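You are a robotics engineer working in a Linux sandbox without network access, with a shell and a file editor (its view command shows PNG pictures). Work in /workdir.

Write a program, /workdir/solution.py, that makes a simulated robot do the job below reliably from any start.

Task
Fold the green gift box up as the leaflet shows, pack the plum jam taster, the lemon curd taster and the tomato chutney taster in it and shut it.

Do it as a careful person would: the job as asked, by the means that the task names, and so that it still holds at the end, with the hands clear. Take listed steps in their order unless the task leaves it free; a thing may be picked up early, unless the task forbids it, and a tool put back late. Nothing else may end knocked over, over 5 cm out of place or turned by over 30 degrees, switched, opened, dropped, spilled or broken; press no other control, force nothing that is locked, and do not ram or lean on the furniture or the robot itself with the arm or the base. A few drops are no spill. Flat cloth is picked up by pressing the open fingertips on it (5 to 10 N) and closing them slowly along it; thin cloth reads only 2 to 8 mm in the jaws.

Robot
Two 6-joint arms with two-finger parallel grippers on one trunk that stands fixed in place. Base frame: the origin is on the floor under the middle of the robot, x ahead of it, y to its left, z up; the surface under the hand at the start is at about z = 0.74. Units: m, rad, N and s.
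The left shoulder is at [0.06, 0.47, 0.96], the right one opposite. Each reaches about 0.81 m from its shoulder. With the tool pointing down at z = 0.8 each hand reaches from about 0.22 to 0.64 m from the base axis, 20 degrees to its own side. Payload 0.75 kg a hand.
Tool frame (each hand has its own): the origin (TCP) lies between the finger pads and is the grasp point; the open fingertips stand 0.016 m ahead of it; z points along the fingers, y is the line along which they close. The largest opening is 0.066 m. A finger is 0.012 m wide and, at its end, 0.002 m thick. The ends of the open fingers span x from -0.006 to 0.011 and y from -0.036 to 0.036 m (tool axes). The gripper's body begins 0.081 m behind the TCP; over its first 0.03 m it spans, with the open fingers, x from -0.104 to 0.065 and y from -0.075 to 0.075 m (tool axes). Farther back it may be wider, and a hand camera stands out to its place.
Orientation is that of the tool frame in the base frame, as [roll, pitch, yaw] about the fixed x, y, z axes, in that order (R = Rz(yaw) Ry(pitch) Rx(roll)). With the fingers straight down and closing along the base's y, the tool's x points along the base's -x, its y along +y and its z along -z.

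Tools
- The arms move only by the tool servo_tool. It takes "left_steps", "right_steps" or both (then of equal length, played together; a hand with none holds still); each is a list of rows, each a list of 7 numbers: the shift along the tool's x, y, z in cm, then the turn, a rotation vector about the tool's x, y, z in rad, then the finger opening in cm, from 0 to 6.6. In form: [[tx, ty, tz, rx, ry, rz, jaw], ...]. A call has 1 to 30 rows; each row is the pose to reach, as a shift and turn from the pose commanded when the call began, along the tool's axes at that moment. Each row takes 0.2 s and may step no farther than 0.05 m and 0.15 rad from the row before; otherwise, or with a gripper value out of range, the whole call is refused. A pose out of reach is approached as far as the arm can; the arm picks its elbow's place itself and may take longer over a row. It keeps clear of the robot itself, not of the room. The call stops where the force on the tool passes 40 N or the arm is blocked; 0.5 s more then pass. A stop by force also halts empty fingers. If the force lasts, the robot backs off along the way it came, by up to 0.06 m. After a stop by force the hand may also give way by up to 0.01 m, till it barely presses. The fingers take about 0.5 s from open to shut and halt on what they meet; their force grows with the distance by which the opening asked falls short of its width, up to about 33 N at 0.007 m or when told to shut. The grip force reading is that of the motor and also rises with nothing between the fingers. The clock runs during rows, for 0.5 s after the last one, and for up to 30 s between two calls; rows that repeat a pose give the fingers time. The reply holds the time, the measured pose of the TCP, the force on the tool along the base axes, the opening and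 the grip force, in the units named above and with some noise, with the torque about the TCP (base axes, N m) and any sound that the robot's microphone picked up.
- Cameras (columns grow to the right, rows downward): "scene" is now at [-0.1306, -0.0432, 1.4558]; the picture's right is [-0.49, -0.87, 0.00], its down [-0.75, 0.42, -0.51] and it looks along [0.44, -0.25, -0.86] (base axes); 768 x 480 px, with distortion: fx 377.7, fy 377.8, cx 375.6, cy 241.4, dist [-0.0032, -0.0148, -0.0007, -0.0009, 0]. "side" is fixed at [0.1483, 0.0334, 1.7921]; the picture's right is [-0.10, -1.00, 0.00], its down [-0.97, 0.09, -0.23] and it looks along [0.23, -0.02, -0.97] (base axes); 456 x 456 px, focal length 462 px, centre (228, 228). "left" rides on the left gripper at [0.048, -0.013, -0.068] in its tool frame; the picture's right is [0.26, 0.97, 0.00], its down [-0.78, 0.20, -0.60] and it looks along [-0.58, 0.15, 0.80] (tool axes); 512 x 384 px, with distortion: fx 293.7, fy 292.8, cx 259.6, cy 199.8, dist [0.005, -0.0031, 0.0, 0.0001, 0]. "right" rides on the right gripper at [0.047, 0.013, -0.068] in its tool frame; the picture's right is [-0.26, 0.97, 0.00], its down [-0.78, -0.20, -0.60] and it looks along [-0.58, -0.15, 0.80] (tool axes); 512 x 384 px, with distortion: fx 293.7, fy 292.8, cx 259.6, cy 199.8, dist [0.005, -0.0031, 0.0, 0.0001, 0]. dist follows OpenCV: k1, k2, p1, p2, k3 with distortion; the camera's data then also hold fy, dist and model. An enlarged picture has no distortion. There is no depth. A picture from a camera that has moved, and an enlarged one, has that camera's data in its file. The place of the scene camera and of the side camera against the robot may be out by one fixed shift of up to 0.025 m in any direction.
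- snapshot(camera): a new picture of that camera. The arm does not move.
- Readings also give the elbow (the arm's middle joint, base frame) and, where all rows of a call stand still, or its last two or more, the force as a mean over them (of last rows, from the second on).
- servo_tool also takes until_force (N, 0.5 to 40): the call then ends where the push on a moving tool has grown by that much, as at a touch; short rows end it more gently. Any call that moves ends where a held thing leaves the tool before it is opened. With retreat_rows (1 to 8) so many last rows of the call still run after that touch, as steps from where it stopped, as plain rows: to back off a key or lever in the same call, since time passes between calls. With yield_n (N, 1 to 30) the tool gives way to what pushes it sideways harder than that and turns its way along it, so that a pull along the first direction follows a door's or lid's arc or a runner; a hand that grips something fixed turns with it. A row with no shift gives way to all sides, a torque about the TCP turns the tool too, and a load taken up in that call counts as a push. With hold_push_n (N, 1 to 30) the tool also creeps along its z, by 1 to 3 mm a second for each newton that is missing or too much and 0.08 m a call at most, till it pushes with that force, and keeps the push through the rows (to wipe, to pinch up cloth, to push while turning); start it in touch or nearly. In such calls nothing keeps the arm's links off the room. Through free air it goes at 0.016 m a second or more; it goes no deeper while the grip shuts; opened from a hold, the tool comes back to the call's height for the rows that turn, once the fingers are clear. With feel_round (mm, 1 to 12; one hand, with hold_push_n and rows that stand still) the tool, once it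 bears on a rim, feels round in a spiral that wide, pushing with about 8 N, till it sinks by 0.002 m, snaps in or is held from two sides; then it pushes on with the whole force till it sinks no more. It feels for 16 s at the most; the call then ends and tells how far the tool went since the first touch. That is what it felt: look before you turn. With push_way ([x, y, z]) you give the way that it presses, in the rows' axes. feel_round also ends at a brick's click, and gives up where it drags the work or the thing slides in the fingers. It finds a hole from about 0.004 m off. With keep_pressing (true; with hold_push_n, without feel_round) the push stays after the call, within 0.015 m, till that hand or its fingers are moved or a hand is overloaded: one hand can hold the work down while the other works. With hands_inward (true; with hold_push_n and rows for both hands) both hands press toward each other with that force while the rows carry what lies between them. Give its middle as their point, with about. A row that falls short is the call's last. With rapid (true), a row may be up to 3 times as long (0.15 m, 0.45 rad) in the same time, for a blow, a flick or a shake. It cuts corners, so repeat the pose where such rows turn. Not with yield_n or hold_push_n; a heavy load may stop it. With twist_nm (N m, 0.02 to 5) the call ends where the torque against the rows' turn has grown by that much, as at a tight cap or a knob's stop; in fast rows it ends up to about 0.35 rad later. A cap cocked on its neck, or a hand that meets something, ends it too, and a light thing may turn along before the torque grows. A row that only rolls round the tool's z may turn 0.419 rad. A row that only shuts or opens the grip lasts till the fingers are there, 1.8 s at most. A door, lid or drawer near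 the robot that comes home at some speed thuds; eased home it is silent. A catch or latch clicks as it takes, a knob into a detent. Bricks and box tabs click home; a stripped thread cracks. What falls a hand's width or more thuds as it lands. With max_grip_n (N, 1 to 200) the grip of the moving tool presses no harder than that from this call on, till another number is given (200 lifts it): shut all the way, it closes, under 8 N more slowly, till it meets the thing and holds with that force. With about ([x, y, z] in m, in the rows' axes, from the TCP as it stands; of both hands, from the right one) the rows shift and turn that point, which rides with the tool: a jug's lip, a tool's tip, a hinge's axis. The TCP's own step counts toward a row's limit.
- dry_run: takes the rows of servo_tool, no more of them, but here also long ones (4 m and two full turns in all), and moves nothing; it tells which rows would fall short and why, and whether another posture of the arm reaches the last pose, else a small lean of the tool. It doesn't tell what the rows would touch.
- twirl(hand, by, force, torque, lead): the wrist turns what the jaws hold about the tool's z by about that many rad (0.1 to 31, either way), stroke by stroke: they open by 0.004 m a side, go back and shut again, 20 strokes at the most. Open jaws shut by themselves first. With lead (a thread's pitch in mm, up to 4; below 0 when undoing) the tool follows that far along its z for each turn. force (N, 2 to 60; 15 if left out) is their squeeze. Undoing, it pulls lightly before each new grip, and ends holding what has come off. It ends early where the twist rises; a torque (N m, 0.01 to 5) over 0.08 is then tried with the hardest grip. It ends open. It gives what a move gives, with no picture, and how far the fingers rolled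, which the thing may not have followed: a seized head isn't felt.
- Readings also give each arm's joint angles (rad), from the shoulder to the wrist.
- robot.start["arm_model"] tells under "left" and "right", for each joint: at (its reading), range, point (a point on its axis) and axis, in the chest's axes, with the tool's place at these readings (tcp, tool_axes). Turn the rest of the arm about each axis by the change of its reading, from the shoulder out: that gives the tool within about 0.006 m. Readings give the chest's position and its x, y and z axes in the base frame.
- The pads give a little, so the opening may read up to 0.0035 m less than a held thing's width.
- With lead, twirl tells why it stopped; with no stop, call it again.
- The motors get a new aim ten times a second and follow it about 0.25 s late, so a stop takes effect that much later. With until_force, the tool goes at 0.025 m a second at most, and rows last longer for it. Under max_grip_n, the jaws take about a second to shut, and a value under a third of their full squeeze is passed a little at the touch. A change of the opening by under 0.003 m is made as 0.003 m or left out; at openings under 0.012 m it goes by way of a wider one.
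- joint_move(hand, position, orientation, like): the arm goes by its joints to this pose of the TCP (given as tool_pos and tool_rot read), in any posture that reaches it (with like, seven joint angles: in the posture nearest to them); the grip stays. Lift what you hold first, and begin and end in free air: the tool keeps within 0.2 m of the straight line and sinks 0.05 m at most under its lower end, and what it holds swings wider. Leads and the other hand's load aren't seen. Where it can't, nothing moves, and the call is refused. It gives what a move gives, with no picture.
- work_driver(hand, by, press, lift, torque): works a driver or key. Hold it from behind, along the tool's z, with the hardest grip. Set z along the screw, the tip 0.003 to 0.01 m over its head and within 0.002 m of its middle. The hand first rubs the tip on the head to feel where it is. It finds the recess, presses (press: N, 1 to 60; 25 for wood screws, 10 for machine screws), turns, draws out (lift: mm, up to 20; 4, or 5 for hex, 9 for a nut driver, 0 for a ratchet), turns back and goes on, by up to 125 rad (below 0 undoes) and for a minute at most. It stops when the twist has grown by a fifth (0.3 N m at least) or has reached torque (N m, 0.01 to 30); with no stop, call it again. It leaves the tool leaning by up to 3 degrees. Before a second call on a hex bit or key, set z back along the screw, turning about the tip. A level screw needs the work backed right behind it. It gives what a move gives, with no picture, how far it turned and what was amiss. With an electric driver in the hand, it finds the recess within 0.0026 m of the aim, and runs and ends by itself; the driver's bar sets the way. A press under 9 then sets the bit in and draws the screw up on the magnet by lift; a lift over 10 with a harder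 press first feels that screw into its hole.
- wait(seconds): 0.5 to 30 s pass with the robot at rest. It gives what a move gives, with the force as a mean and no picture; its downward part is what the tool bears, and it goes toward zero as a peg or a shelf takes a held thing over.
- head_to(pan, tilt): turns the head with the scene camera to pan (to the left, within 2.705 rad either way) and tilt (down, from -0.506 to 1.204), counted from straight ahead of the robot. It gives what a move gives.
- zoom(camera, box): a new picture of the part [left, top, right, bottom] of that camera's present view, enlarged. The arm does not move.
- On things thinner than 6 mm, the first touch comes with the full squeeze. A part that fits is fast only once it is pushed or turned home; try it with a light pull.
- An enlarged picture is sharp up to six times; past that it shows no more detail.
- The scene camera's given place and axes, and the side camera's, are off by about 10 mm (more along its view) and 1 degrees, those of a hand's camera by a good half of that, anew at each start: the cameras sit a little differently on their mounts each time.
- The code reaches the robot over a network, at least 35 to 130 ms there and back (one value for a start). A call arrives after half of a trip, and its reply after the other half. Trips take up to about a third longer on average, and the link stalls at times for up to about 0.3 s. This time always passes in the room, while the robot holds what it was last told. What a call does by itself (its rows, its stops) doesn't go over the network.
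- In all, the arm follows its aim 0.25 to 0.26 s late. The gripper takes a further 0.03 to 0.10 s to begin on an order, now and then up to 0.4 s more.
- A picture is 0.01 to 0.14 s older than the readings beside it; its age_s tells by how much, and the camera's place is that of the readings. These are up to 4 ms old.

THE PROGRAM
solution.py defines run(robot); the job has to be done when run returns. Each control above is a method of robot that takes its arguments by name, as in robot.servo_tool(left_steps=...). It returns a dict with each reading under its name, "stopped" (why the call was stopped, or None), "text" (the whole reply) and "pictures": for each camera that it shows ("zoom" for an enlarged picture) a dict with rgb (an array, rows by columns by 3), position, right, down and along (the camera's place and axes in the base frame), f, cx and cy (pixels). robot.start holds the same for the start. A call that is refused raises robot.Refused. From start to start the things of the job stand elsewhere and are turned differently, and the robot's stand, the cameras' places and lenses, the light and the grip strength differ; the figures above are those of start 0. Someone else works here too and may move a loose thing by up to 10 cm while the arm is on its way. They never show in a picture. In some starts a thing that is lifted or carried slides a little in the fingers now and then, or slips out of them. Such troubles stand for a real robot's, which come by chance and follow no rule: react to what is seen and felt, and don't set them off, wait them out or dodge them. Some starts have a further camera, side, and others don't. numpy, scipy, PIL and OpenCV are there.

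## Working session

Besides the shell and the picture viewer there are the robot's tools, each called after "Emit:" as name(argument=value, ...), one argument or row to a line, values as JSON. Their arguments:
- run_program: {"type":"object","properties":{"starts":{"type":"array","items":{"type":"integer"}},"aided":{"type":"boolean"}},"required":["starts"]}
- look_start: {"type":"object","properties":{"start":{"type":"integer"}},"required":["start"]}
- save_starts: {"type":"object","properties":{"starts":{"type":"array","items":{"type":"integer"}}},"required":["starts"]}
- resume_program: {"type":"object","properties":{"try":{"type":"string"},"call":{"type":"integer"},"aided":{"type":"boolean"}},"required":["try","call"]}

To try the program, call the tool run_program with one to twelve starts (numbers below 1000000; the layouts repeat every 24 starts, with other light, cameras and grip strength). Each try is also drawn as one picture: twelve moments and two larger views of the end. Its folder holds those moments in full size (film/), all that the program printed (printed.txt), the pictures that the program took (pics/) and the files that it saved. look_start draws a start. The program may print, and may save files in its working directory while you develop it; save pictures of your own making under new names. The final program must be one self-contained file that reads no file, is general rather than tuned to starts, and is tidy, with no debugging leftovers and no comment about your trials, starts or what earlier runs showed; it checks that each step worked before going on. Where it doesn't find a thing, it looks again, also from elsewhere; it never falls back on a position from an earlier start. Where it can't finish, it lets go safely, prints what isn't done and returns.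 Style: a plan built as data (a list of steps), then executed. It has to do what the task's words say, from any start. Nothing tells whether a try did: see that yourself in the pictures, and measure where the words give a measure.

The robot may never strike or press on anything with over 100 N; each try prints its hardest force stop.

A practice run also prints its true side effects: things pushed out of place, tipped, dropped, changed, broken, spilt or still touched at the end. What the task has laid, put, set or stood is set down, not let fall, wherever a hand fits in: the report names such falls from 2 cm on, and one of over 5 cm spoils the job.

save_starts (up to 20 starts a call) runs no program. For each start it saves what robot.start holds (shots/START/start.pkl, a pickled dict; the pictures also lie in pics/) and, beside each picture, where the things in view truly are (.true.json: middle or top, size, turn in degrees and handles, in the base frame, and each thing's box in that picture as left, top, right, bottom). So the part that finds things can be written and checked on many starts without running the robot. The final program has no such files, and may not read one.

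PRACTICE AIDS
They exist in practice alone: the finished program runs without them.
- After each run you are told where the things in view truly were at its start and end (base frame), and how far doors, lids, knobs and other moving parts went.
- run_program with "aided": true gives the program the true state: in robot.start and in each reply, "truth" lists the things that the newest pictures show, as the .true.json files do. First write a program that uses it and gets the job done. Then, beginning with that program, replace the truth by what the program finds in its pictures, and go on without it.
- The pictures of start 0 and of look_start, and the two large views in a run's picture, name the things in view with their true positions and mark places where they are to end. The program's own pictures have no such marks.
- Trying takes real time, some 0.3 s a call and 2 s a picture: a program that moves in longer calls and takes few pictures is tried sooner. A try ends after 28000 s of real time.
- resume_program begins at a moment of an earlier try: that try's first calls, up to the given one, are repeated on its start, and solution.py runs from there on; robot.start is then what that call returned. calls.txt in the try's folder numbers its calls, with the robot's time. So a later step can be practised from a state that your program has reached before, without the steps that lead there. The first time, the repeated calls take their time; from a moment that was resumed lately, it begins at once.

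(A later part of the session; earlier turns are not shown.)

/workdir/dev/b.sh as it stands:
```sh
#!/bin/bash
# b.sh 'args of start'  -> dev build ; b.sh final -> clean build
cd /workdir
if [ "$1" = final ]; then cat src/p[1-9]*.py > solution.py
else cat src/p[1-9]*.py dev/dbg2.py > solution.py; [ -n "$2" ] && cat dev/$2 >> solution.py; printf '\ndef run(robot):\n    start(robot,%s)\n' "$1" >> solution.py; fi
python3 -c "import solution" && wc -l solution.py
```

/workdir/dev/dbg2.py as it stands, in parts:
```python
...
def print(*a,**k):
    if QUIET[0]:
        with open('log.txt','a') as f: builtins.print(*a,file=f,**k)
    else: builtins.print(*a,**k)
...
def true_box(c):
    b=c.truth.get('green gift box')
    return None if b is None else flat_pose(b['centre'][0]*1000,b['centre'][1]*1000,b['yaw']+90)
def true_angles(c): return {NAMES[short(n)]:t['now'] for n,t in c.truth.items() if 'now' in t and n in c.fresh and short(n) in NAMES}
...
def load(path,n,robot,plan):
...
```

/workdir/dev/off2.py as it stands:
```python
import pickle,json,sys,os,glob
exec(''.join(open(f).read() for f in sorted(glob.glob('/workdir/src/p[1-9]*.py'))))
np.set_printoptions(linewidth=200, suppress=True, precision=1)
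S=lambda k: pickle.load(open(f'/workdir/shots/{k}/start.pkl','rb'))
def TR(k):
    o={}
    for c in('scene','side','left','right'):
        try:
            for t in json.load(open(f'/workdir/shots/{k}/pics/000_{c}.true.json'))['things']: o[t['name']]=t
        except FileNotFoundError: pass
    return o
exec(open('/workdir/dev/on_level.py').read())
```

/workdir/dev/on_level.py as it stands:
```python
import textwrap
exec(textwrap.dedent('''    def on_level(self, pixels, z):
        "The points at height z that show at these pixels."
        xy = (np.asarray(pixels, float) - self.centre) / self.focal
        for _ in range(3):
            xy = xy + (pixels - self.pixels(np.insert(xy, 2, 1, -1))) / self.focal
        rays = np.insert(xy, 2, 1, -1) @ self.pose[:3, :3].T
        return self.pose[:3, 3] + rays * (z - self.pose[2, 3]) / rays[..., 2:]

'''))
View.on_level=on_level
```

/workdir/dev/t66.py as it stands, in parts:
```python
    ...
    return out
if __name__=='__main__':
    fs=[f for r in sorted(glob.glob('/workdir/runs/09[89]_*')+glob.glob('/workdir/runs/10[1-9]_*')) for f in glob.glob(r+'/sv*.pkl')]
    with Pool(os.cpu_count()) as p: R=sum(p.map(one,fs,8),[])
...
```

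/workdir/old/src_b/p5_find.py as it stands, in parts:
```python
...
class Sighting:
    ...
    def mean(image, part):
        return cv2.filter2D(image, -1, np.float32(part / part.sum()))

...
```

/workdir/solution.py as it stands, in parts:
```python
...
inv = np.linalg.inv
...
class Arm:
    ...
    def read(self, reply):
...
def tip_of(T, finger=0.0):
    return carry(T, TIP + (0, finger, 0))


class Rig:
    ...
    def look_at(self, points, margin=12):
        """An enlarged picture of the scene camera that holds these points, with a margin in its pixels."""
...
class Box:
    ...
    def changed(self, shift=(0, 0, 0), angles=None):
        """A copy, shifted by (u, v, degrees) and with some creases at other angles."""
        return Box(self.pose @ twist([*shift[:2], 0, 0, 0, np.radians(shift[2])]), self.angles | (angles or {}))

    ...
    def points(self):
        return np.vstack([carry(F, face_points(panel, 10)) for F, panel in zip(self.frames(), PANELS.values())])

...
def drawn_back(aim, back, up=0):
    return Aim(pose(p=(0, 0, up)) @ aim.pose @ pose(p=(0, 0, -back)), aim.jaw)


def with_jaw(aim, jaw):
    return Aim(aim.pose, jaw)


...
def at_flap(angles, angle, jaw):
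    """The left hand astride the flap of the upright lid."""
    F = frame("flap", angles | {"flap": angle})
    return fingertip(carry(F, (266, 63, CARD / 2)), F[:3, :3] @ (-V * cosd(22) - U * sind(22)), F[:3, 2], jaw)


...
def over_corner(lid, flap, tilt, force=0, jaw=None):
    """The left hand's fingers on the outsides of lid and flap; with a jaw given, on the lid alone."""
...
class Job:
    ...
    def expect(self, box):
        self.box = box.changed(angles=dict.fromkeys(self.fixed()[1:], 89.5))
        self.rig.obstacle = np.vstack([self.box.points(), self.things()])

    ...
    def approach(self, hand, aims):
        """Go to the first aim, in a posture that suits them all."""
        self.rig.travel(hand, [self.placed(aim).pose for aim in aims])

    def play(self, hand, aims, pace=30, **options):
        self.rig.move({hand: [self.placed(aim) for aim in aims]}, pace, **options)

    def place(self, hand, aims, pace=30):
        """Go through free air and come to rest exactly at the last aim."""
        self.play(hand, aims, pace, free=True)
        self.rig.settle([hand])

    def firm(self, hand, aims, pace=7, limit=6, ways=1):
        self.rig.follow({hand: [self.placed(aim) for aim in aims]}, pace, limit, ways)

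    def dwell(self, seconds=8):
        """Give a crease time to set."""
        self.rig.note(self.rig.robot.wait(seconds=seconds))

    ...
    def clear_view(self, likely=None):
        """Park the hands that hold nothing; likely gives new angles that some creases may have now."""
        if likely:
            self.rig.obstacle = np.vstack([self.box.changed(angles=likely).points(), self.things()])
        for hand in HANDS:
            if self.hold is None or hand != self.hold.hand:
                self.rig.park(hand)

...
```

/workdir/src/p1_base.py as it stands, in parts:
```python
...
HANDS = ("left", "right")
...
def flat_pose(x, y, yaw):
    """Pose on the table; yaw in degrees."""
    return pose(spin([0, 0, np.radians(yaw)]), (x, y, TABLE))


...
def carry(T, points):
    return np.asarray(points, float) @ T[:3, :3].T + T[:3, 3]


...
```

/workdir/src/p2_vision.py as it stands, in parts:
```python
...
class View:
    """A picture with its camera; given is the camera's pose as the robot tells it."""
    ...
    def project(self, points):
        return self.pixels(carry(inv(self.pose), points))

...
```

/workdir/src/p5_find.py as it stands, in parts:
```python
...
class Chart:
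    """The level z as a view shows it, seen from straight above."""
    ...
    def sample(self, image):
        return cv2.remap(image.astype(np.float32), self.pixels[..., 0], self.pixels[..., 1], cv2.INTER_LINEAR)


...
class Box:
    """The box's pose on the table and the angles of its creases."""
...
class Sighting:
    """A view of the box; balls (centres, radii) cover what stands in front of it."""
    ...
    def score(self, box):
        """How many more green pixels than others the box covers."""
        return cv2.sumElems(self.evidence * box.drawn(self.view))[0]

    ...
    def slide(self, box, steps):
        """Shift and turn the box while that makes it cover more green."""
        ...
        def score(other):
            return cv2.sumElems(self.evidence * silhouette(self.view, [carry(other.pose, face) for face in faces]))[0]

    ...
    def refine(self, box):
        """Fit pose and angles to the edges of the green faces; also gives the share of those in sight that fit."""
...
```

View /workdir/dev/lids.png

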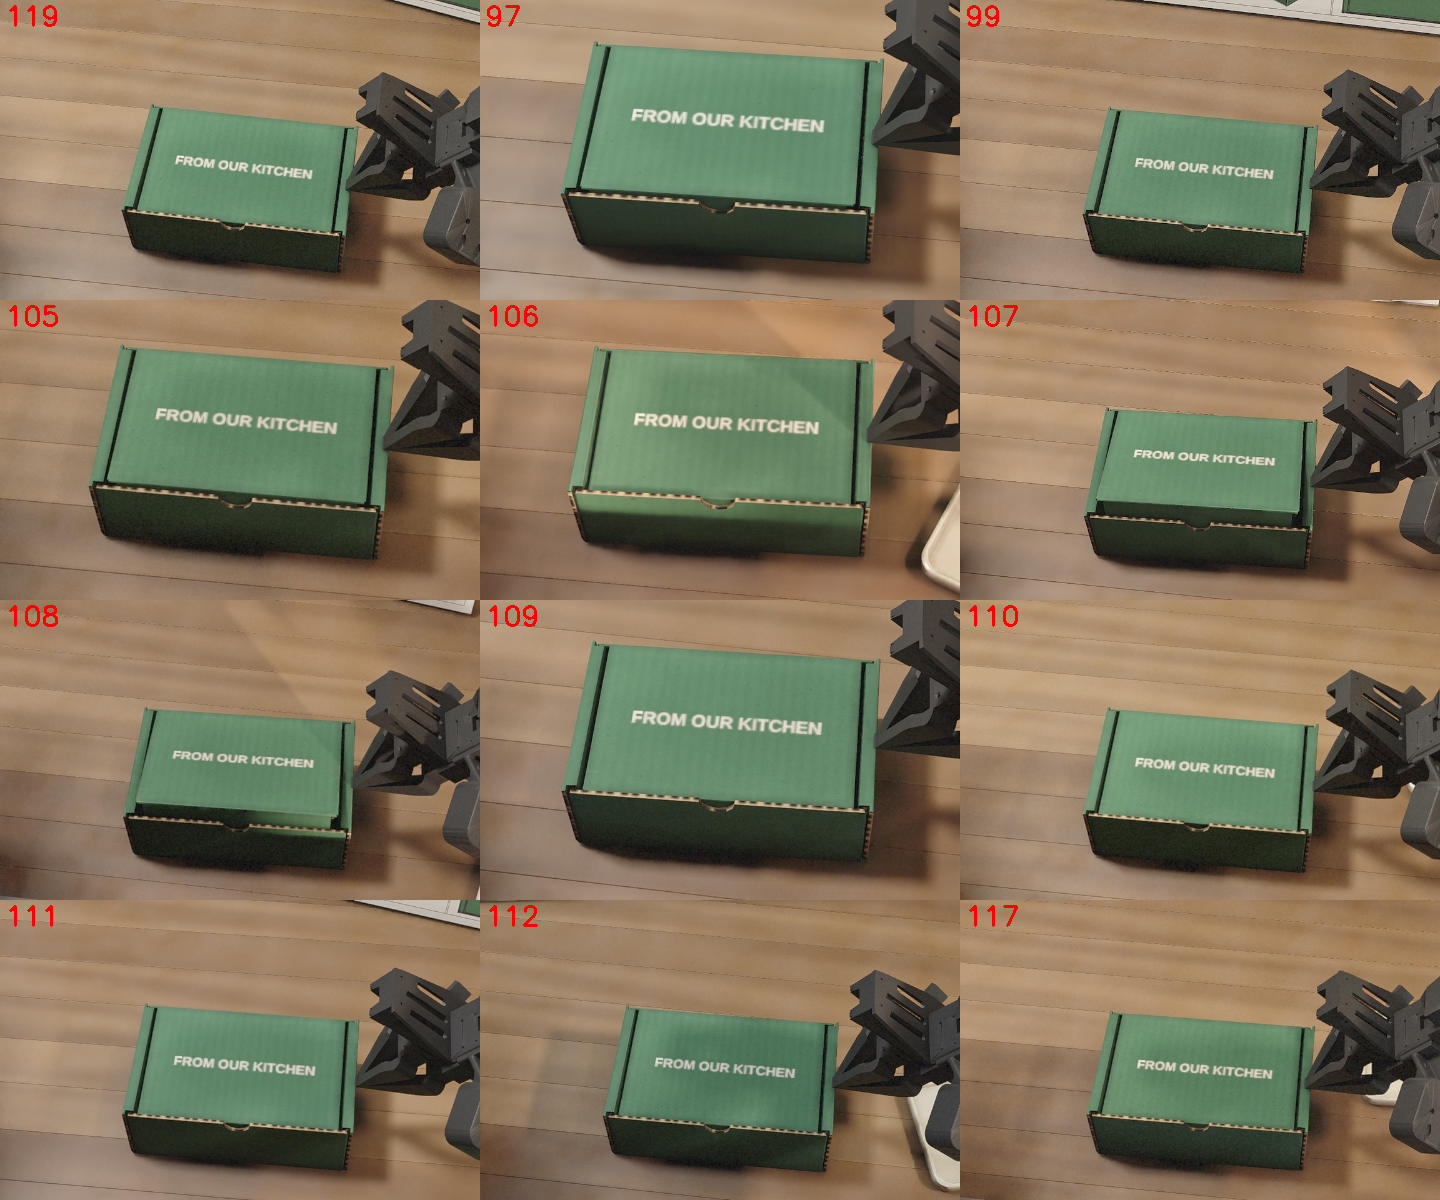

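```bash
cd /workdir && ls dev | tr '\n' ' '; echo; for f in $(grep -l "shut the lid" runs/*/log.txt); do d=$(dirname $f); pk=$(grep -o "peak = job.box.angles\[\"flap\"\], [0-9]*" $d/solution.py | grep -o "[0-9]*$"); n=$(grep "fold the flap" $f | head -1 | sed 's/#\([0-9]*\).*/\1/'); echo "$(basename $d) pk=$pk flap:$(grep -A3 'fold the flap' $f | grep -o 'tf=[0-9/]*' | head -1) | $(sed -n '/shut the lid/,$p' $f | grep -o ' l=[0-9/na]*' | tr '\n' ' ') | $(grep shut_lid $d/trace.txt 2>/dev/null| grep -o ' l=[0-9]*' | tail -3 | tr -d '\n')"; done
```

```text
008_start0.pkl 008_start23.pkl b.sh build.sh cnt.py dbg.py dbg2.py dbg_old.py e1.py e10.py e11.py e12.py e13.py e14.py e15.py e16.py e17.py e18.py e19.py e2.py e20.py e21.py e22.py e23.py e24.py e25.py e26.py e27.py e28.py e29.py e3.py e30.py e31.py e32.py e33.py e34.py e35.py e36.py e37.py e38.py e39.py e4.py e40.py e41.py e42.py e43.py e44.py e45.py e46.py e47.py e48.py e49.py e5.py e50.py e51.py e52.py e53.py e54.py e55.py e56.py e57.py e59.py e6.py e7.py e8.py e9.py geo.py kin0.py lg.sh lib0.py lids.png mont.py off.py off2.py on_level.py roll.py sv.py t1.py t10.py t11.py t12.py t13.py t14.py t15.py t16.py t17.py t18.py t19.py t2.py t20.py t21.py t22.py t23.py t23b.py t24.py t25.py t26.py t27.py t28.py t29.py t3.py t30.py t31.py t32.py t33.py t34.py t35.py t36.py t37.py t38.py t39.py t4.py t40.py t41.py t42.py t43.py t44.py t45.py t46.py t47.py t47b.py t48.py t49.py t5.py t50.py t58.py t6.py t60.py t61.py t62.py t63.py t64.py t65.py t66.py t67.py t68.py t69.py t7.py t8.py t9.py tq.sh tr.sh util.py vis0.py 
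093_start22 pk=135 flap:tf=76/79 |  l=102/91  |  l=77 l=79 l=90
099_start7 pk=135 flap: |  l=97/91  |  l=77 l=89 l=91
099_start8 pk=135 flap: |  l=102/91  |  l=78 l=87 l=90
101_start1 pk=135 flap: |  l=98/91  |  l=80 l=87 l=91
101_start10 pk=135 flap: |  l=96/91  |  l=77 l=87 l=91
101_start16 pk=135 flap: |  l=97/91  |  l=76 l=78 l=90
101_start3 pk=135 flap: |  l=105/91  |  l=80 l=87 l=91
101_start9 pk=135 flap: |  l=97/91  |  l=86 l=87 l=90
102_start11 pk=135 flap:tf=74/77 |  l=94/91  |  l=79 l=87 l=91
102_start12 pk=135 flap: |  l=94/91  |  l=77 l=88 l=91
102_start13 pk=135 flap: |  l=94/91  |  l=78 l=87 l=91
102_start14 pk=135 flap: |  l=94/90  |  l=80 l=86 l=89
103_start0 pk=135 flap: |  l=95/91  |  l=80 l=89 l=91
103_start17 pk=135 flap: |  l=94/91  |  l=77 l=86 l=91
103_start2 pk=135 flap: |  l=108/91  |  l=78 l=86 l=91
103_start5 pk=135 flap: |  l=95/91  |  l=78 l=88 l=90
103_start6 pk=135 flap: |  l=94/90  |  l=76 l=85 l=89
104_start28 pk=135 flap: |  l=94/91  |  l=78 l=87 l=91
104_start31 pk=135 flap: |  l=94/91  |  l=80 l=86 l=91
104_start32 pk=135 flap: |  l=94/90  |  l=78 l=87 l=90
104_start42 pk=135 flap:tf=75/78 |  l=95/91  |  l=79 l=88 l=91
104_start43 pk=135 flap: |  l=94/91  |  l=80 l=89 l=91
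104_start44 pk=135 flap: |  l=94/91  |  l=80 l=88 l=91
104_start45 pk=135 flap: |  l=90/85  |  l=85 l=88 l=86
104_start46 pk=135 flap: |  l=94/91  |  l=79 l=86 l=90
```

```bash
cd /workdir && for s in 119 97 99 105 106 107 108 109 110 111 112 117; do echo $s $(ls -l --time-style=+%H:%M -tr runs/105_start$s/pics | sed -n '2p;$p' | awk '{print $6}') $(stat -c %y runs/105_start$s/film.png | cut -c12-16); done; nproc; grep -h "dwell\|wait" dev/e1[0-9].py | head -8
```

```text
119 00:00 00:00 00:00
97 00:00 00:00 00:00
99 00:00 00:00 00:00
105 00:00 00:00 00:00
106 00:00 00:00 00:00
107 00:00 00:00 00:00
108 00:00 00:00 00:00
109 00:00 00:00 00:00
110 00:00 00:00 00:00
111 00:00 00:00 00:00
112 00:00 00:00 00:00
117 00:00 00:00 00:00
2
```

```bash
cd /workdir && cp solution.py old/solution_105.py && cat > dev/e60.py <<'E'

# ---- lid experiment
import os
def _variant(robot):
    key=int(abs(robot.start['left_tool_pos'][0])*1e4)
    return PEAKS.get(key,135)
PEAK=[135]
def fold_flap(job):
    start, peak = job.box.angles["flap"], PEAK[0]
    rest = 0.62 * peak - 6
    def at(angle, jaw):
        return at_flap(job.box.angles, angle, jaw)
    turn = [at(angle, 0) for angle in np.linspace(start, peak, 6)[1:]]
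    job.approach("left", [drawn_back(at(start, 30), 50), at(start, 30)] + turn)
    job.place("left", [drawn_back(at(start, 30), 35)])
    job.play("left", [at(start, 30)], 12)
    job.play("left", [at(start, 0)] * 4)
    job.firm("left", turn, 9, 4)
    job.dwell()
    job.play("left", [at(peak - 25, 0), at(rest, 0)], 9)
    job.play("left", [at(rest, 24)] * 3 + [drawn_back(at(rest, 24), 60)], 15)
def shut_lid(job):
    c=job.rig.robot
    def say(tag):
        a=true_angles(c); L=job.rig.arms['left']; B=job.box.pose
        print(f"  {c.n} t{c.t:.0f} {tag}: lid {a.get('lid')} flap {a.get('flap')} back {a.get('back')} front {a.get('front')} z {tip_of(inv(B)@L.pose,33)[2]:.1f} F {L.force[2]:.0f}")
    def shot(tag):
        job.clear_view(); v=job.rig.look_at(job.box.points()); say(tag+' parked')
        with open(f'lid{c.n}.pkl','wb') as f: pickle.dump(dict(rgb=v.rgb,pose=v.pose,focal=v.focal,centre=v.centre,guess=(job.box.pose,job.box.angles),T=true_box(c),true=true_angles(c)),f)
        job.approach('left',[drawn_back(way[-1],0,60),way[-1]]); job.place('left',[drawn_back(way[-1],0,40)])
    rest=0.62*PEAK[0]-7
    first = with_jaw(over_corner(0, rest, -24), 56 if PEAK[0]>130 else 62)
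    way = [over_corner(*row) for row in ((15, rest+7, -18), (30, 97-(135-PEAK[0])/3, -3), (42, 109, 8), (52, 112, 15), (60, 112, 21),
                                         (66, 110, 24), (69, 104, 22, 0, 60), (80, 97, 12, 0, 66), (89, 90, 5, 0, 66))]
    job.approach("left", [drawn_back(first, 10, 50), first] + way)
    job.place("left", [drawn_back(first, 10, 15)])
    say('before')
    job.play("left", [first], 10)
    job.firm("left", way, 6, 4); say('89')
    job.expect(job.box.changed(angles={"flap": 88,"lid":90}))
    def press(lid,force,wait):
        job.play("left", [over_corner(lid, 90, 5, f, 66) for f in (force/2, force)], 2); say(f'press {lid} {force}')
        job.dwell(wait); say('held')
    def slow(lid,force):
        for f in (force/2,0):
            job.play("left", [over_corner(lid, 90, 5, f, 66)], 1); say(f' ease {f}')
        for l in (89,86,82,76):
            job.play("left", [over_corner(l, 90, 5, 0, 66)], 1); say(f' up {l}')
        job.play("left",[drawn_back(way[-1],0,80)],8)
    def fast():
        job.play("left", [way[-1], drawn_back(way[-1], 0, 10), drawn_back(way[-1], 0, 80)], 8); say(' fast')
    press(91,4,8); slow(91,4); shot('A')
    job.play('left',[way[-1]],5); press(93,8,2); fast(); shot('B')
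    job.play('left',[way[-1]],5); press(93,8,2); slow(93,8); shot('C')
    job.play('left',[way[-1]],5); press(91,4,2); fast(); shot('D')
    job.play('left',[way[-1]],5); press(91,5,30); slow(91,5); shot('E')
    job.play('left',[drawn_back(way[-1],0,80)])
_start=start
def start(robot,**k):
    key=int(abs(robot.start['left_tool_pos'][0])*1e4+0.5)
    try: os.mkdir(f'/workdir/dev/lock/{key}')
    except FileExistsError: PEAK[0]=122
    except OSError: PEAK[0]=(135,122)[int(time.time()*1000)%2]
    with open('log.txt','a') as f: f.write(f'PEAK {PEAK[0]}\n')
    return _start(robot,**k)
_mp=make_plan
def make_plan():
    plan=_mp()
    for s in plan:
        if s.text=='fold the flap': s.gives={'flap':0.62*PEAK[0]-6}
        if s.text=='shut the lid': s.slack=30
    return plan
E
mkdir -p dev/lock && chmod 777 dev/lock && dev/b.sh 'attempts=3' e60.py && python3 - <<'E'
exec(open('/workdir/dev/off2.py').read())
for r in (77,68):
    a=over_corner(0,r,-24); print(r,a.jaw, tip_of(a.pose))
for row in ((15,84,-18),(15,75,-18),(30,97,-3),(30,93,-3),(89,90,5,0,66),(93,90,5,0,66)):
    a=over_corner(*row); print(row,round(a.jaw,1),tip_of(a.pose,a.jaw/2),tip_of(a.pose,-a.jaw/2))
E
```

```text
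2365 solution.py
77 37.53634297484262 [ 40.9  10.  177.2]
68 35.534456324610076 [ 41.8  10.  182.6]
(15, 84, -18) 41.9 [ 34.3  10.  155.2] [ -5.6  10.  168.1]
(15, 75, -18) 40.5 [ 32.8  10.  161. ] [ -5.7  10.  173.5]
(30, 97, -3) 42.2 [ 16.1  10.  139.6] [-26.1  10.  141.8]
(30, 93, -3) 42.4 [ 14.9  10.  141.6] [-27.4  10.  143.8]
(89, 90, 5, 0, 66) 66 [-22.6  10.   69.5] [-88.3  10.   63.7]
(93, 90, 5, 0, 66) 66 [-22.6  10.   64. ] [-88.3  10.   58.2]
```

```bash
cd /workdir && sed -i 's/56 if PEAK\[0\]>130 else 62/56/' dev/e60.py && dev/b.sh 'attempts=3' e60.py
```

```text
2365 solution.py
```

Emit:
run_program(
  starts=[108,108,107,107],
  aided=true,
)

```text
start 108: the program ran to its end; ended at 1661 s after 1059 calls; force stops 0; side effects: none; picture: runs/106_start108/film.png
truly, at the start (base frame, m): green gift box middle [0.297, 0.208, 0.741], turned -96.0 degrees; plum jam taster middle [0.361, -0.191, 0.764], turned 77.0 degrees; green gift box inside top [0.301, 0.207, 0.743], turned -96.0 degrees; lemon curd taster middle [0.3, -0.177, 0.764], turned 77.0 degrees; tomato chutney taster middle [0.239, -0.163, 0.764], turned 77.0 degrees; green gift box right back ear middle [0.373, 0.085, 0.741], turned to 0.0 degrees (shut 90.0, open 0.0); green gift box right outer wall middle [0.285, 0.082, 0.741], turned to -0.0 degrees (shut 90.0, open 0.0); green gift box right wall top middle [0.281, 0.047, 0.741], turned to 0.0 degrees (shut 90.0, open 0.0); green gift box back wall middle [0.386, 0.199, 0.741], turned to -0.0 degrees (shut 90.0, open 0.0); green gift box right inner wall middle [0.278, 0.011, 0.741], turned to 0.0 degrees (shut 90.0, open 0.0); taster tray middle [0.3, -0.177, 0.746], turned 77.0 degrees; green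 gift box right lid wing middle [0.463, 0.085, 0.741], turned to 0.0 degrees (shut 90.0, open 0.0); green gift box right front ear middle [0.199, 0.102, 0.741], turned to -0.0 degrees (shut 90.0, open 0.0); green gift box lid middle [0.473, 0.19, 0.741], turned to -0.0 degrees (shut 90.0, open 0.0); green gift box front wall middle [0.209, 0.216, 0.741], turned to 0.0 degrees (shut 90.0, open 0.0); green gift box left back ear middle [0.396, 0.314, 0.741], turned to 0.0 degrees (shut 90.0, open 0.0)
truly, at the end (base frame, m): green gift box middle [0.335, 0.096, 0.741], turned -89.0 degrees; plum jam taster middle [0.366, 0.101, 0.762], turned 80.0 degrees; green gift box inside top [0.339, 0.096, 0.743], turned -89.0 degrees; lemon curd taster middle [0.325, 0.129, 0.762], turned 131.0 degrees; tomato chutney taster middle [0.342, 0.065, 0.762], turned -150.0 degrees; green gift box left wall top middle [0.333, 0.186, 0.807], turned to 81.4 degrees (shut 90.0, open 0.0); green gift box left outer wall middle [0.333, 0.189, 0.774], turned to 89.6 degrees (shut 90.0, open 0.0); green gift box left front ear middle [0.301, 0.185, 0.773], turned to 89.5 degrees (shut 90.0, open 0.0); green gift box left inner wall middle [0.333, 0.182, 0.776], turned to 97.9 degrees (shut 90.0, open 0.0); green gift box left back ear middle [0.364, 0.186, 0.772], turned to 89.5 degrees (shut 90.0, open 0.0); green gift box left lid wing middle [0.334, 0.174, 0.781], turned to 99.4 degrees (shut 90.0, open 0.0)
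truly, parts that move: green gift box right back ear turns from 90 (shut) to 0 (open) degrees: 0 at the start, 0 to 144.2 on the way, 89.5 at the end; green gift box right outer wall turns from 90 (shut) to 0 (open) degrees: -0 at the start, -0 to 90.4 on the way, 89.6 at the end; green gift box right wall top turns from 90 (shut) to 0 (open) degrees: 0 at the start, 0 to 99.1 on the way, 93.1 at the end; green gift box back wall turns from 90 (shut) to 0 (open) degrees: -0 at the start, -0 to 131.7 on the way, 91 at the end; green gift box right inner wall turns from 90 (shut) to 0 (open) degrees: 0 at the start, -0.2 to 110.1 on the way, 86.3 at the end; green gift box right lid wing turns from 90 (shut) to 0 (open) degrees: 0 at the start, -3.2 to 166.5 on the way, 99.1 at the end; green gift box right front ear turns from 90 (shut) to 0 (open) degrees: -0 at the start, -27.9 to 158.2 on the way, 89.5 at the end; green gift box lid turns from 90 (shut) to 0 (open) degrees: -0 at the start, -3.3 to 91.4 on the way, 91.1 at the end
DONE 1059 1661.2

start 107: the program ran to its end; ended at 1631 s after 1082 calls; force stops 0; side effects: none; picture: runs/106_start107/film.png
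truly, at the start (base frame, m): green gift box middle [0.306, 0.1, 0.741], turned -57.0 degrees; plum jam taster middle [0.467, -0.242, 0.764], turned 82.0 degrees; green gift box inside top [0.31, 0.102, 0.743], turned -57.0 degrees; lemon curd taster middle [0.405, -0.233, 0.764], turned 82.0 degrees; tomato chutney taster middle [0.343, -0.225, 0.764], turned 82.0 degrees; taster tray middle [0.405, -0.233, 0.746], turned 82.0 degrees; green gift box right inner wall middle [0.413, -0.066, 0.741], turned to 0.0 degrees (shut 90.0, open 0.0); green gift box right wall top middle [0.394, -0.036, 0.741], turned to 0.0 degrees (shut 90.0, open 0.0); green gift box front wall middle [0.232, 0.052, 0.741], turned to 0.0 degrees (shut 90.0, open 0.0); green gift box right front ear middle [0.295, -0.044, 0.741], turned to -0.0 degrees (shut 90.0, open 0.0); green gift box right outer wall middle [0.375, -0.006, 0.741], turned to -0.0 degrees (shut 90.0, open 0.0); green gift box back wall middle [0.381, 0.148, 0.741], turned to -0.0 degrees (shut 90.0, open 0.0); green gift box left outer wall middle [0.238, 0.206, 0.741], turned to -0.0 degrees (shut 90.0, open 0.0); green gift box right back ear middle [0.442, 0.05, 0.741], turned to 0.0 degrees (shut 90.0, open 0.0); green gift box left wall top middle [0.219, 0.236, 0.741], turned to 0.0 degrees (shut 90.0, open 0.0); green gift box left back ear middle [0.318, 0.244, 0.741], turned to 0.0 degrees (shut 90.0, open 0.0)
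truly, at the end (base frame, m): green gift box middle [0.336, 0.1, 0.741], turned -89.0 degrees; plum jam taster middle [0.36, 0.099, 0.762], turned 83.0 degrees; green gift box inside top [0.34, 0.1, 0.743], turned -89.0 degrees; lemon curd taster middle [0.32, 0.13, 0.762], turned 78.0 degrees; tomato chutney taster middle [0.322, 0.067, 0.762], turned 73.0 degrees; green gift box left wall top middle [0.335, 0.19, 0.807], turned to 85.2 degrees (shut 90.0, open 0.0); green gift box left outer wall middle [0.335, 0.193, 0.774], turned to 89.6 degrees (shut 90.0, open 0.0); taster tray middle [0.405, -0.233, 0.746], turned 82.0 degrees; green gift box left front ear middle [0.303, 0.189, 0.773], turned to 89.5 degrees (shut 90.0, open 0.0); green gift box left inner wall middle [0.335, 0.186, 0.775], turned to 94.1 degrees (shut 90.0, open 0.0); green gift box left back ear middle [0.366, 0.19, 0.772], turned to 89.5 degrees (shut 90.0, open 0.0); green gift box left lid wing middle [0.336, 0.179, 0.781], turned to 96.3 degrees (shut 90.0, open 0.0)
truly, parts that move: green gift box right inner wall turns from 90 (shut) to 0 (open) degrees: 0 at the start, -0.1 to 109.5 on the way, 86 at the end; green gift box right wall top turns from 90 (shut) to 0 (open) degrees: 0 at the start, 0 to 98.7 on the way, 93.4 at the end; green gift box front wall turns from 90 (shut) to 0 (open) degrees: 0 at the start, 0 to 147 on the way, 89.3 at the end; green gift box right front ear turns from 90 (shut) to 0 (open) degrees: -0 at the start, -27.9 to 159.1 on the way, 89.6 at the end; green gift box right outer wall turns from 90 (shut) to 0 (open) degrees: -0 at the start, -0 to 90.5 on the way, 89.6 at the end; green gift box back wall turns from 90 (shut) to 0 (open) degrees: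 -0 at the start, -0 to 133.3 on the way, 91 at the end; green gift box left outer wall turns from 90 (shut) to 0 (open) degrees: -0 at the start, -0 to 90.5 on the way, 89.6 at the end; green gift box right back ear turns from 90 (shut) to 0 (open) degrees: 0 at the start, 0 to 143.6 on the way, 89.5 at the end
DONE 1082 1631.4
```

```bash
cd /workdir; for r in 106_start108 106_start107; do head -1 runs/$r/log.txt; sed -n '/fold the flap/,$p' runs/$r/log.txt | cut -c1-120; done
```

```text
PEAK 135
#816 t1250 fold the flap
  s819 [344 104] 41 err[2 3]1 q0.75 liw=90/99 lwt=90/81
  s832 [341  99] 1 err[-1  3]0 q0.68 liw=90/98 lwt=90/81
  s834 [341  98] 1 err[-1  2]0 q0.54 
  s842 [340  99] 1 err[-1  3]1 q0.57 liw=90/98
  s858 [341  98] 1 err[0 2]1 q0.48 tf=75/79
#858 t1318 fold the left wing
  s890 [338  99] 2 err[-1  3]1 q0.53 llw=101/nan
#890 t1375 fold the right wing
  s894 [337 100] 2 err[-3  4]1 q0.67 liw=90/98 lwt=90/81
  s902 [335 101] 2 err[-2  4]0 q0.66 liw=90/98 lwt=90/81
  s937 [337 101] 2 err[0 3]1 q0.61 liw=90/98 lwt=90/81 rlw=100/nan
#937 t1447 shut the lid
  s942 [335 101] 2 err[-1  3]1 q0.56 
  s945 [336 101] 2 err[0 3]1 q0.54 
  949 t1469 before: lid 1.6 flap 78.5 back 90.7 front 89.5 z 187.3 F 0
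  981 t1504 89: lid 86.7 flap 92.8 back None front 89.3 z 69.4 F 3
  982 t1505 press 91 4: lid 90.4 flap 89.3 back None front 89.2 z 64.6 F 2
  983 t1514 held: lid 90.5 flap 89.1 back None front 89.2 z 64.2 F 2
  984 t1514  ease 2.0: lid 90.7 flap 89.0 back None front 89.2 z 64.1 F 1
  985 t1515  ease 0: lid 90.7 flap 89.0 back None front 89.2 z 64.1 F 0
  986 t1517  up 89: lid 90.7 flap 89.0 back None front 89.2 z 70.1 F -1
  987 t1518  up 86: lid 90.6 flap 89.0 back None front 89.2 z 71.7 F -2
  988 t1520  up 82: lid 90.6 flap 89.0 back None front 89.2 z 77.8 F -1
  989 t1523  up 76: lid 90.6 flap 89.1 back None front 89.2 z 86.0 F -2
  992 t1527 A parked: lid 90.5 flap 89.1 back 91.1 front 89.2 z 311.5 F 1
  999 t1537 press 93 8: lid 91.3 flap 88.3 back None front 89.2 z 63.0 F 6
  1000 t1539 held: lid 91.3 flap 88.3 back None front 89.3 z 63.2 F 7
  1001 t1543  fast: lid 91.2 flap 88.4 back 91.1 front 89.3 z 151.6 F -1
  1003 t1545 B parked: lid 91.1 flap 88.5 back 91.1 front 89.3 z 311.4 F 2
  1010 t1554 press 93 8: lid 91.3 flap 88.3 back None front 89.3 z 63.1 F 8
  1011 t1557 held: lid 91.3 flap 88.3 back None front 89.3 z 63.1 F 10
  1012 t1558  ease 4.0: lid 91.3 flap 88.3 back None front 89.3 z 63.1 F 5
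  1013 t1559  ease 0: lid 91.3 flap 88.3 back None front 89.3 z 63.1 F 6
  1014 t1560  up 89: lid 91.3 flap 88.3 back None front 89.3 z 72.1 F -2
  1015 t1562  up 86: lid 91.3 flap 88.3 back None front 89.3 z 75.9 F -1
  1016 t1564  up 82: lid 91.2 flap 88.4 back None front 89.3 z 81.5 F -2
  1017 t1566  up 76: lid 91.2 flap 88.4 back None front 89.3 z 90.0 F -2
  1020 t1571 C parked: lid 91.2 flap 88.4 back 91.1 front 89.3 z 312.0 F 2
  1027 t1580 press 91 4: lid 91.1 flap 88.6 back None front 89.3 z 63.7 F 2
  1028 t1583 held: lid 91.0 flap 88.6 back None front 89.3 z 63.7 F 1
  1029 t1586  fast: lid 91.0 flap 88.6 back 91.1 front 89.3 z 149.4 F -3
  1031 t1588 D parked: lid 91.0 flap 88.6 back 91.1 front 89.3 z 311.5 F 1
  1038 t1597 press 91 5: lid 91.2 flap 88.4 back None front 89.3 z 63.5 F 3
  1039 t1628 held: lid 91.4 flap 88.2 back None front 89.3 z 63.1 F 5
  1040 t1629  ease 2.5: lid 91.4 flap 88.2 back None front 89.3 z 63.1 F 4
  1041 t1630  ease 0: lid 91.4 flap 88.2 back None front 89.3 z 63.1 F 5
  1042 t1631  up 89: lid 91.3 flap 88.3 back None front 89.3 z 69.8 F -2
  1043 t1633  up 86: lid 91.3 flap 88.3 back None front 89.3 z 77.7 F -1
  1044 t1634  up 82: lid 91.3 flap 88.3 back None front 89.3 z 81.4 F -2
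  1045 t1637  up 76: lid 91.2 flap 88.4 back None front 89.3 z 88.1 F -3
  1048 t1641 E parked: lid 91.2 flap 88.4 back 91.0 front 89.3 z 311.2 F 2
  s1056 [333  99] 2 err[-2  3]1 q0.37 l=95/91
#1056 t1651 take the hands away
PEAK 135
#837 t1231 fold the flap
  s840 [343 107] 40 err[0 3]0 q0.64 
  s851 [342 102] 0 err[2 1]0 q0.52 
  s853 [337 101] 0 err[-3  0]0 q0.66 
  s860 [340 103] 0 err[3 1]0 q0.51 
  s884 [336 103] 0 err[-1  2]0 q0.65 tf=75/nan
#884 t1300 fold the left wing
  s921 [334 103] 1 err[-2  2]-0 q0.62 llw=97/nan
#921 t1359 fold the right wing
  s925 [338 104] 1 err[2 3]0 q0.54 
  s935 [335 103] 1 err[-2  2]-0 q0.72 
  s972 [335 102] 1 err[-3  2]1 q0.72 rlw=99/nan
#972 t1436 shut the lid
  s983 [335 102] 1 err[-3  2]-0 q0.73 
  986 t1459 before: lid 1.6 flap 78.3 back 90.7 front 90.1 z 188.9 F 0
  1011 t1485 89: lid 87.7 flap 91.9 back None front 89.2 z 69.9 F 3
  1012 t1486 press 91 4: lid 89.9 flap 89.8 back None front 89.2 z 67.1 F 2
  1013 t1495 held: lid 90.9 flap 88.7 back None front 89.2 z 65.6 F 3
  1014 t1496  ease 2.0: lid 91.0 flap 88.6 back None front 89.2 z 65.7 F 2
  1015 t1496  ease 0: lid 91.1 flap 88.5 back None front 89.2 z 64.8 F 2
  1016 t1498  up 89: lid 91.1 flap 88.5 back None front 89.2 z 68.8 F -3
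  1017 t1499  up 86: lid 91.1 flap 88.6 back None front 89.2 z 73.1 F -2
  1018 t1501  up 82: lid 91.0 flap 88.6 back None front 89.2 z 79.3 F -2
  1019 t1503  up 76: lid 91.0 flap 88.6 back None front 89.2 z 87.7 F -2
  1022 t1508 A parked: lid 90.9 flap 88.7 back 91.2 front 89.2 z 306.5 F 2
  1026 t1515 press 93 8: lid 91.3 flap 88.3 back None front 89.2 z 65.1 F 10
  1027 t1517 held: lid 91.3 flap 88.3 back None front 89.3 z 65.1 F 10
  1028 t1520  fast: lid 91.2 flap 88.4 back 91.1 front 89.3 z 152.2 F -3
  1030 t1523 B parked: lid 91.1 flap 88.5 back 91.1 front 89.3 z 306.5 F 1
  1037 t1532 press 93 8: lid 91.3 flap 88.3 back None front 89.3 z 64.9 F 9
  1038 t1534 held: lid 91.5 flap 88.1 back None front 89.3 z 64.7 F 10
  1039 t1535  ease 4.0: lid 91.5 flap 88.1 back None front 89.3 z 64.8 F 7
  1040 t1536  ease 0: lid 91.5 flap 88.1 back None front 89.3 z 64.9 F 6
  1041 t1538  up 89: lid 87.0 flap 92.5 back None front 89.3 z 71.8 F -2
  1042 t1539  up 86: lid 87.0 flap 92.5 back None front 89.3 z 77.3 F -2
  1043 t1541  up 82: lid 87.0 flap 92.6 back None front 89.3 z 82.3 F -2
  1044 t1544  up 76: lid 86.9 flap 92.6 back None front 89.3 z 88.4 F -2
  1047 t1548 C parked: lid 86.8 flap 92.7 back 91.0 front 89.3 z 306.7 F 2
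  1051 t1554 press 91 4: lid 90.7 flap 88.9 back None front 89.3 z 65.8 F 3
  1052 t1557 held: lid 91.0 flap 88.7 back None front 89.3 z 65.4 F 3
  1053 t1560  fast: lid 90.9 flap 88.7 back 91.0 front 89.3 z 148.8 F -2
  1055 t1562 D parked: lid 90.9 flap 88.7 back 91.0 front 89.3 z 307.1 F 2
  1061 t1570 press 91 5: lid 91.2 flap 88.4 back None front 89.3 z 65.4 F 3
  1062 t1601 held: lid 91.4 flap 88.2 back None front 89.3 z 64.9 F 6
  1063 t1602  ease 2.5: lid 91.4 flap 88.2 back None front 89.3 z 64.9 F 3
  1064 t1602  ease 0: lid 91.4 flap 88.2 back None front 89.3 z 65.1 F 2
  1065 t1604  up 89: lid 91.3 flap 88.3 back None front 89.3 z 69.2 F -2
  1066 t1605  up 86: lid 91.3 flap 88.3 back None front 89.3 z 74.1 F -2
  1067 t1607  up 82: lid 91.3 flap 88.3 back None front 89.3 z 79.6 F -2
  1068 t1610  up 76: lid 91.3 flap 88.3 back None front 89.3 z 88.3 F -2
  1071 t1614 E parked: lid 91.2 flap 88.4 back 91.1 front 89.3 z 306.4 F 1
  s1077 [334 101] 1 err[-2  1]0 q0.52 l=96/91
#1077 t1621 take the hands away
```

```bash
cd /workdir && cat runs/105_start108/pics/1020_zoom.json; echo; sed -n 1,30p dev/off2.py; cat > dev/t70.py <<'E'
exec(open('/workdir/dev/off2.py').read())
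import re
SH=dict(front=89.5,back=90,lid=90,flap=88)
for h in HANDS:
    SH.update({f'{h} {p}':89.5 for p in('outer','top','inner','front ear','back ear')}); SH[f'{h} wing']=98
def mk(d):
    T=d['pose']; return View(dict(rgb=d['rgb'],right=T[:3,0],down=T[:3,1],along=T[:3,2],position=T[:3,3]/1000,f=d['focal'][0],fy=d['focal'][1],cx=d['centre'][0],cy=d['centre'][1]))
data=[]
num=lambda p:int(re.findall(r'\d+',p.split('/')[-1])[0])
for f in sorted(glob.glob('/workdir/runs/*/log.txt')):
    r=os.path.dirname(f)
    if 'shut the lid' not in open(f).read(): continue
    for p in sorted(glob.glob(r+'/lid*.pkl'),key=num) or [sorted(glob.glob(r+'/sv*.pkl'),key=num)[-1]]:
        d=pickle.load(open(p,'rb')); data.append((r[14:]+':'+str(num(p)),mk(d),d['guess'][0],d['true'].get('lid')))
END={119:(343,94,-1,91),97:(332,102,1,87),99:(344,93,0,91),105:(334,97,0,87.1),106:(339,99,2,91.3),107:(341,100,2,79),108:(335,100,2,79.9),109:(339,103,3,90.8),110:(349,94,0,91),111:(343,97,0,91.2),112:(341,95,1,91),117:(340,96,1,91.3)}
for s,(x,y,yaw,lid) in END.items():
    fs=sorted(glob.glob(f'/workdir/runs/105_start{s}/pics/*_zoom.png'),key=num)
    for k,f in enumerate(fs[::-1][:8]):
        j=json.load(open(f[:-4]+'.json')); j['rgb']=cv2.imread(f)[...,::-1].copy()
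        v=View(j); b=Box(flat_pose(x,y,yaw),SH); sg=Sighting(v)
        white=v.smooth.min(-1)>170
        c=v.project(carry(b.pose,[(u,w,68) for u,w in((-40,-60),(-40,60),(40,60),(40,-60))])); m=cv2.fillPoly(np.zeros(white.shape,np.uint8),[np.int32(c)],1)>0
        if k and ((v.green>0.04)[m].mean()<0.85 or sg.score(b)<sg.score(b.changed(angles=dict(lid=0)))): break
        b=sg.refine(sg.slide(b,(8,4,2,1)))[0]
        data.append((f'105_{s}:{num(f)}',v,b.pose,lid if k==0 else None))
out=[(n,v.rgb,v.pose,v.focal,v.centre,B,l) for n,v,B,l in data]
pickle.dump(out,open('/workdir/dev/lids.pkl','wb'))
print([(n,l) for n,_,_,l in data])
E
python3 dev/t70.py
```

```text
{"position": [-0.1164, 0.01, 1.459], "right": [0.1092, -0.994, 0.0001], "down": [-0.8366, -0.0919, -0.54], "along": [0.5368, 0.0589, -0.8417], "f": 1480.7, "cx": 439.7, "cy": 319.5, "age_s": 0.102}
import pickle,json,sys,os,glob
exec(''.join(open(f).read() for f in sorted(glob.glob('/workdir/src/p[1-9]*.py'))))
np.set_printoptions(linewidth=200, suppress=True, precision=1)
S=lambda k: pickle.load(open(f'/workdir/shots/{k}/start.pkl','rb'))
def TR(k):
    o={}
    for c in('scene','side','left','right'):
        try:
            for t in json.load(open(f'/workdir/shots/{k}/pics/000_{c}.true.json'))['things']: o[t['name']]=t
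        except FileNotFoundError: pass
    return o
exec(open('/workdir/dev/on_level.py').read())
[('093_start22:1023', 91.1), ('099_start7:1116', 91.1), ('099_start8:929', 90.7), ('101_start1:996', 91.2), ('101_start10:927', 90.9), ('101_start16:883', 90.7), ('101_start3:982', 91.3), ('101_start9:924', 91.2), ('102_start11:1035', 91.2), ('102_start12:955', 91.2), ('102_start13:1035', 91.2), ('102_start14:1023', 90.2), ('103_start0:1072', 91.2), ('103_start17:958', 91.3), ('103_start2:1022', 91.2), ('103_start5:951', 91.2), ('103_start6:1065', 90.0), ('104_start28:993', 91.1), ('104_start31:970', 91.3), ('104_start32:994', 90.3), ('104_start42:1066', 91.2), ('104_start43:1016', 91.2), ('104_start44:936', 91.2), ('104_start45:964', 85.4), ('104_start46:893', 91.2), ('106_start107:1022', 90.9), ('106_start107:1030', 91.1), ('106_start107:1047', 86.8), ('106_start107:1055', 90.9), ('106_start107:1071', 91.2), ('106_start108:992', 90.5), ('106_start108:1003', 91.1), ('106_start108:1020', 91.2), ('106_start108:1031', 91.0), ('106_start108:1048', 91.2), ('105_119:1043', 91), ('105_97:1055', 87), ('105_97:1022', None), ('105_97:1018', None), ('105_97:1015', None), ('105_97:1011', None), ('105_99:1023', 91), ('105_105:1048', 87.1), ('105_105:1020', None), ('105_105:1013', None), ('105_105:1010', None), ('105_105:1006', None), ('105_106:1061', 91.3), ('105_106:1040', None), ('105_106:1034', None), ('105_106:1030', None), ('105_106:1026', None), ('105_106:999', None), ('105_106:993', None), ('105_106:990', None), ('105_107:1142', 79), ('105_108:1020', 79.9), ('105_109:1063', 90.8), ('105_110:1013', 91), ('105_111:1111', 91.2), ('105_112:1053', 91), ('105_117:1096', 91.3)]
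```

```bash
cd /workdir && cat > dev/t71.py <<'E'
exec(open('/workdir/dev/off2.py').read())
D=pickle.load(open('/workdir/dev/lids.pkl','rb'))
def mk(rgb,T,f,c): return View(dict(rgb=rgb,right=T[:3,0],down=T[:3,1],along=T[:3,2],position=T[:3,3]/1000,f=f[0],fy=f[1],cx=c[0],cy=c[1]))
D=[(n,mk(*r),B,l) for n,*r,B,l in D]
if __name__=='__main__' and len(sys.argv)>1:
  tiles=[]
  for n,v,B,l in D:
    vv=View.__new__(View); vv.__dict__=dict(v.__dict__); vv.pose=inv(B)@v.pose
    ch=Chart(vv,66,(-72,-100),(-22,100),0.5)
    im=ch.sample(v.rgb).transpose(1,0,2)[::-1,::-1]
    im=np.ascontiguousarray(np.clip(255*(im/255)**0.6,0,255).astype(np.uint8)[...,::-1]); cv2.putText(im,f'{n} {l}',(30,14),0,0.45,(0,0,255),1); tiles.append(im)
  tiles=[t for t,d in zip(tiles,D) if d[3] is None or d[3]<90.4]+[t for t,d in zip(tiles,D) if d[3] is not None and d[3]>=90.4][::2]
  while len(tiles)%4: tiles.append(0*tiles[0])
  cv2.imwrite('/workdir/dev/lids.png',np.vstack([np.hstack(tiles[i:i+4]) for i in range(0,len(tiles),4)]))
E
python3 dev/t71.py 1
```

```text
(no output)
```

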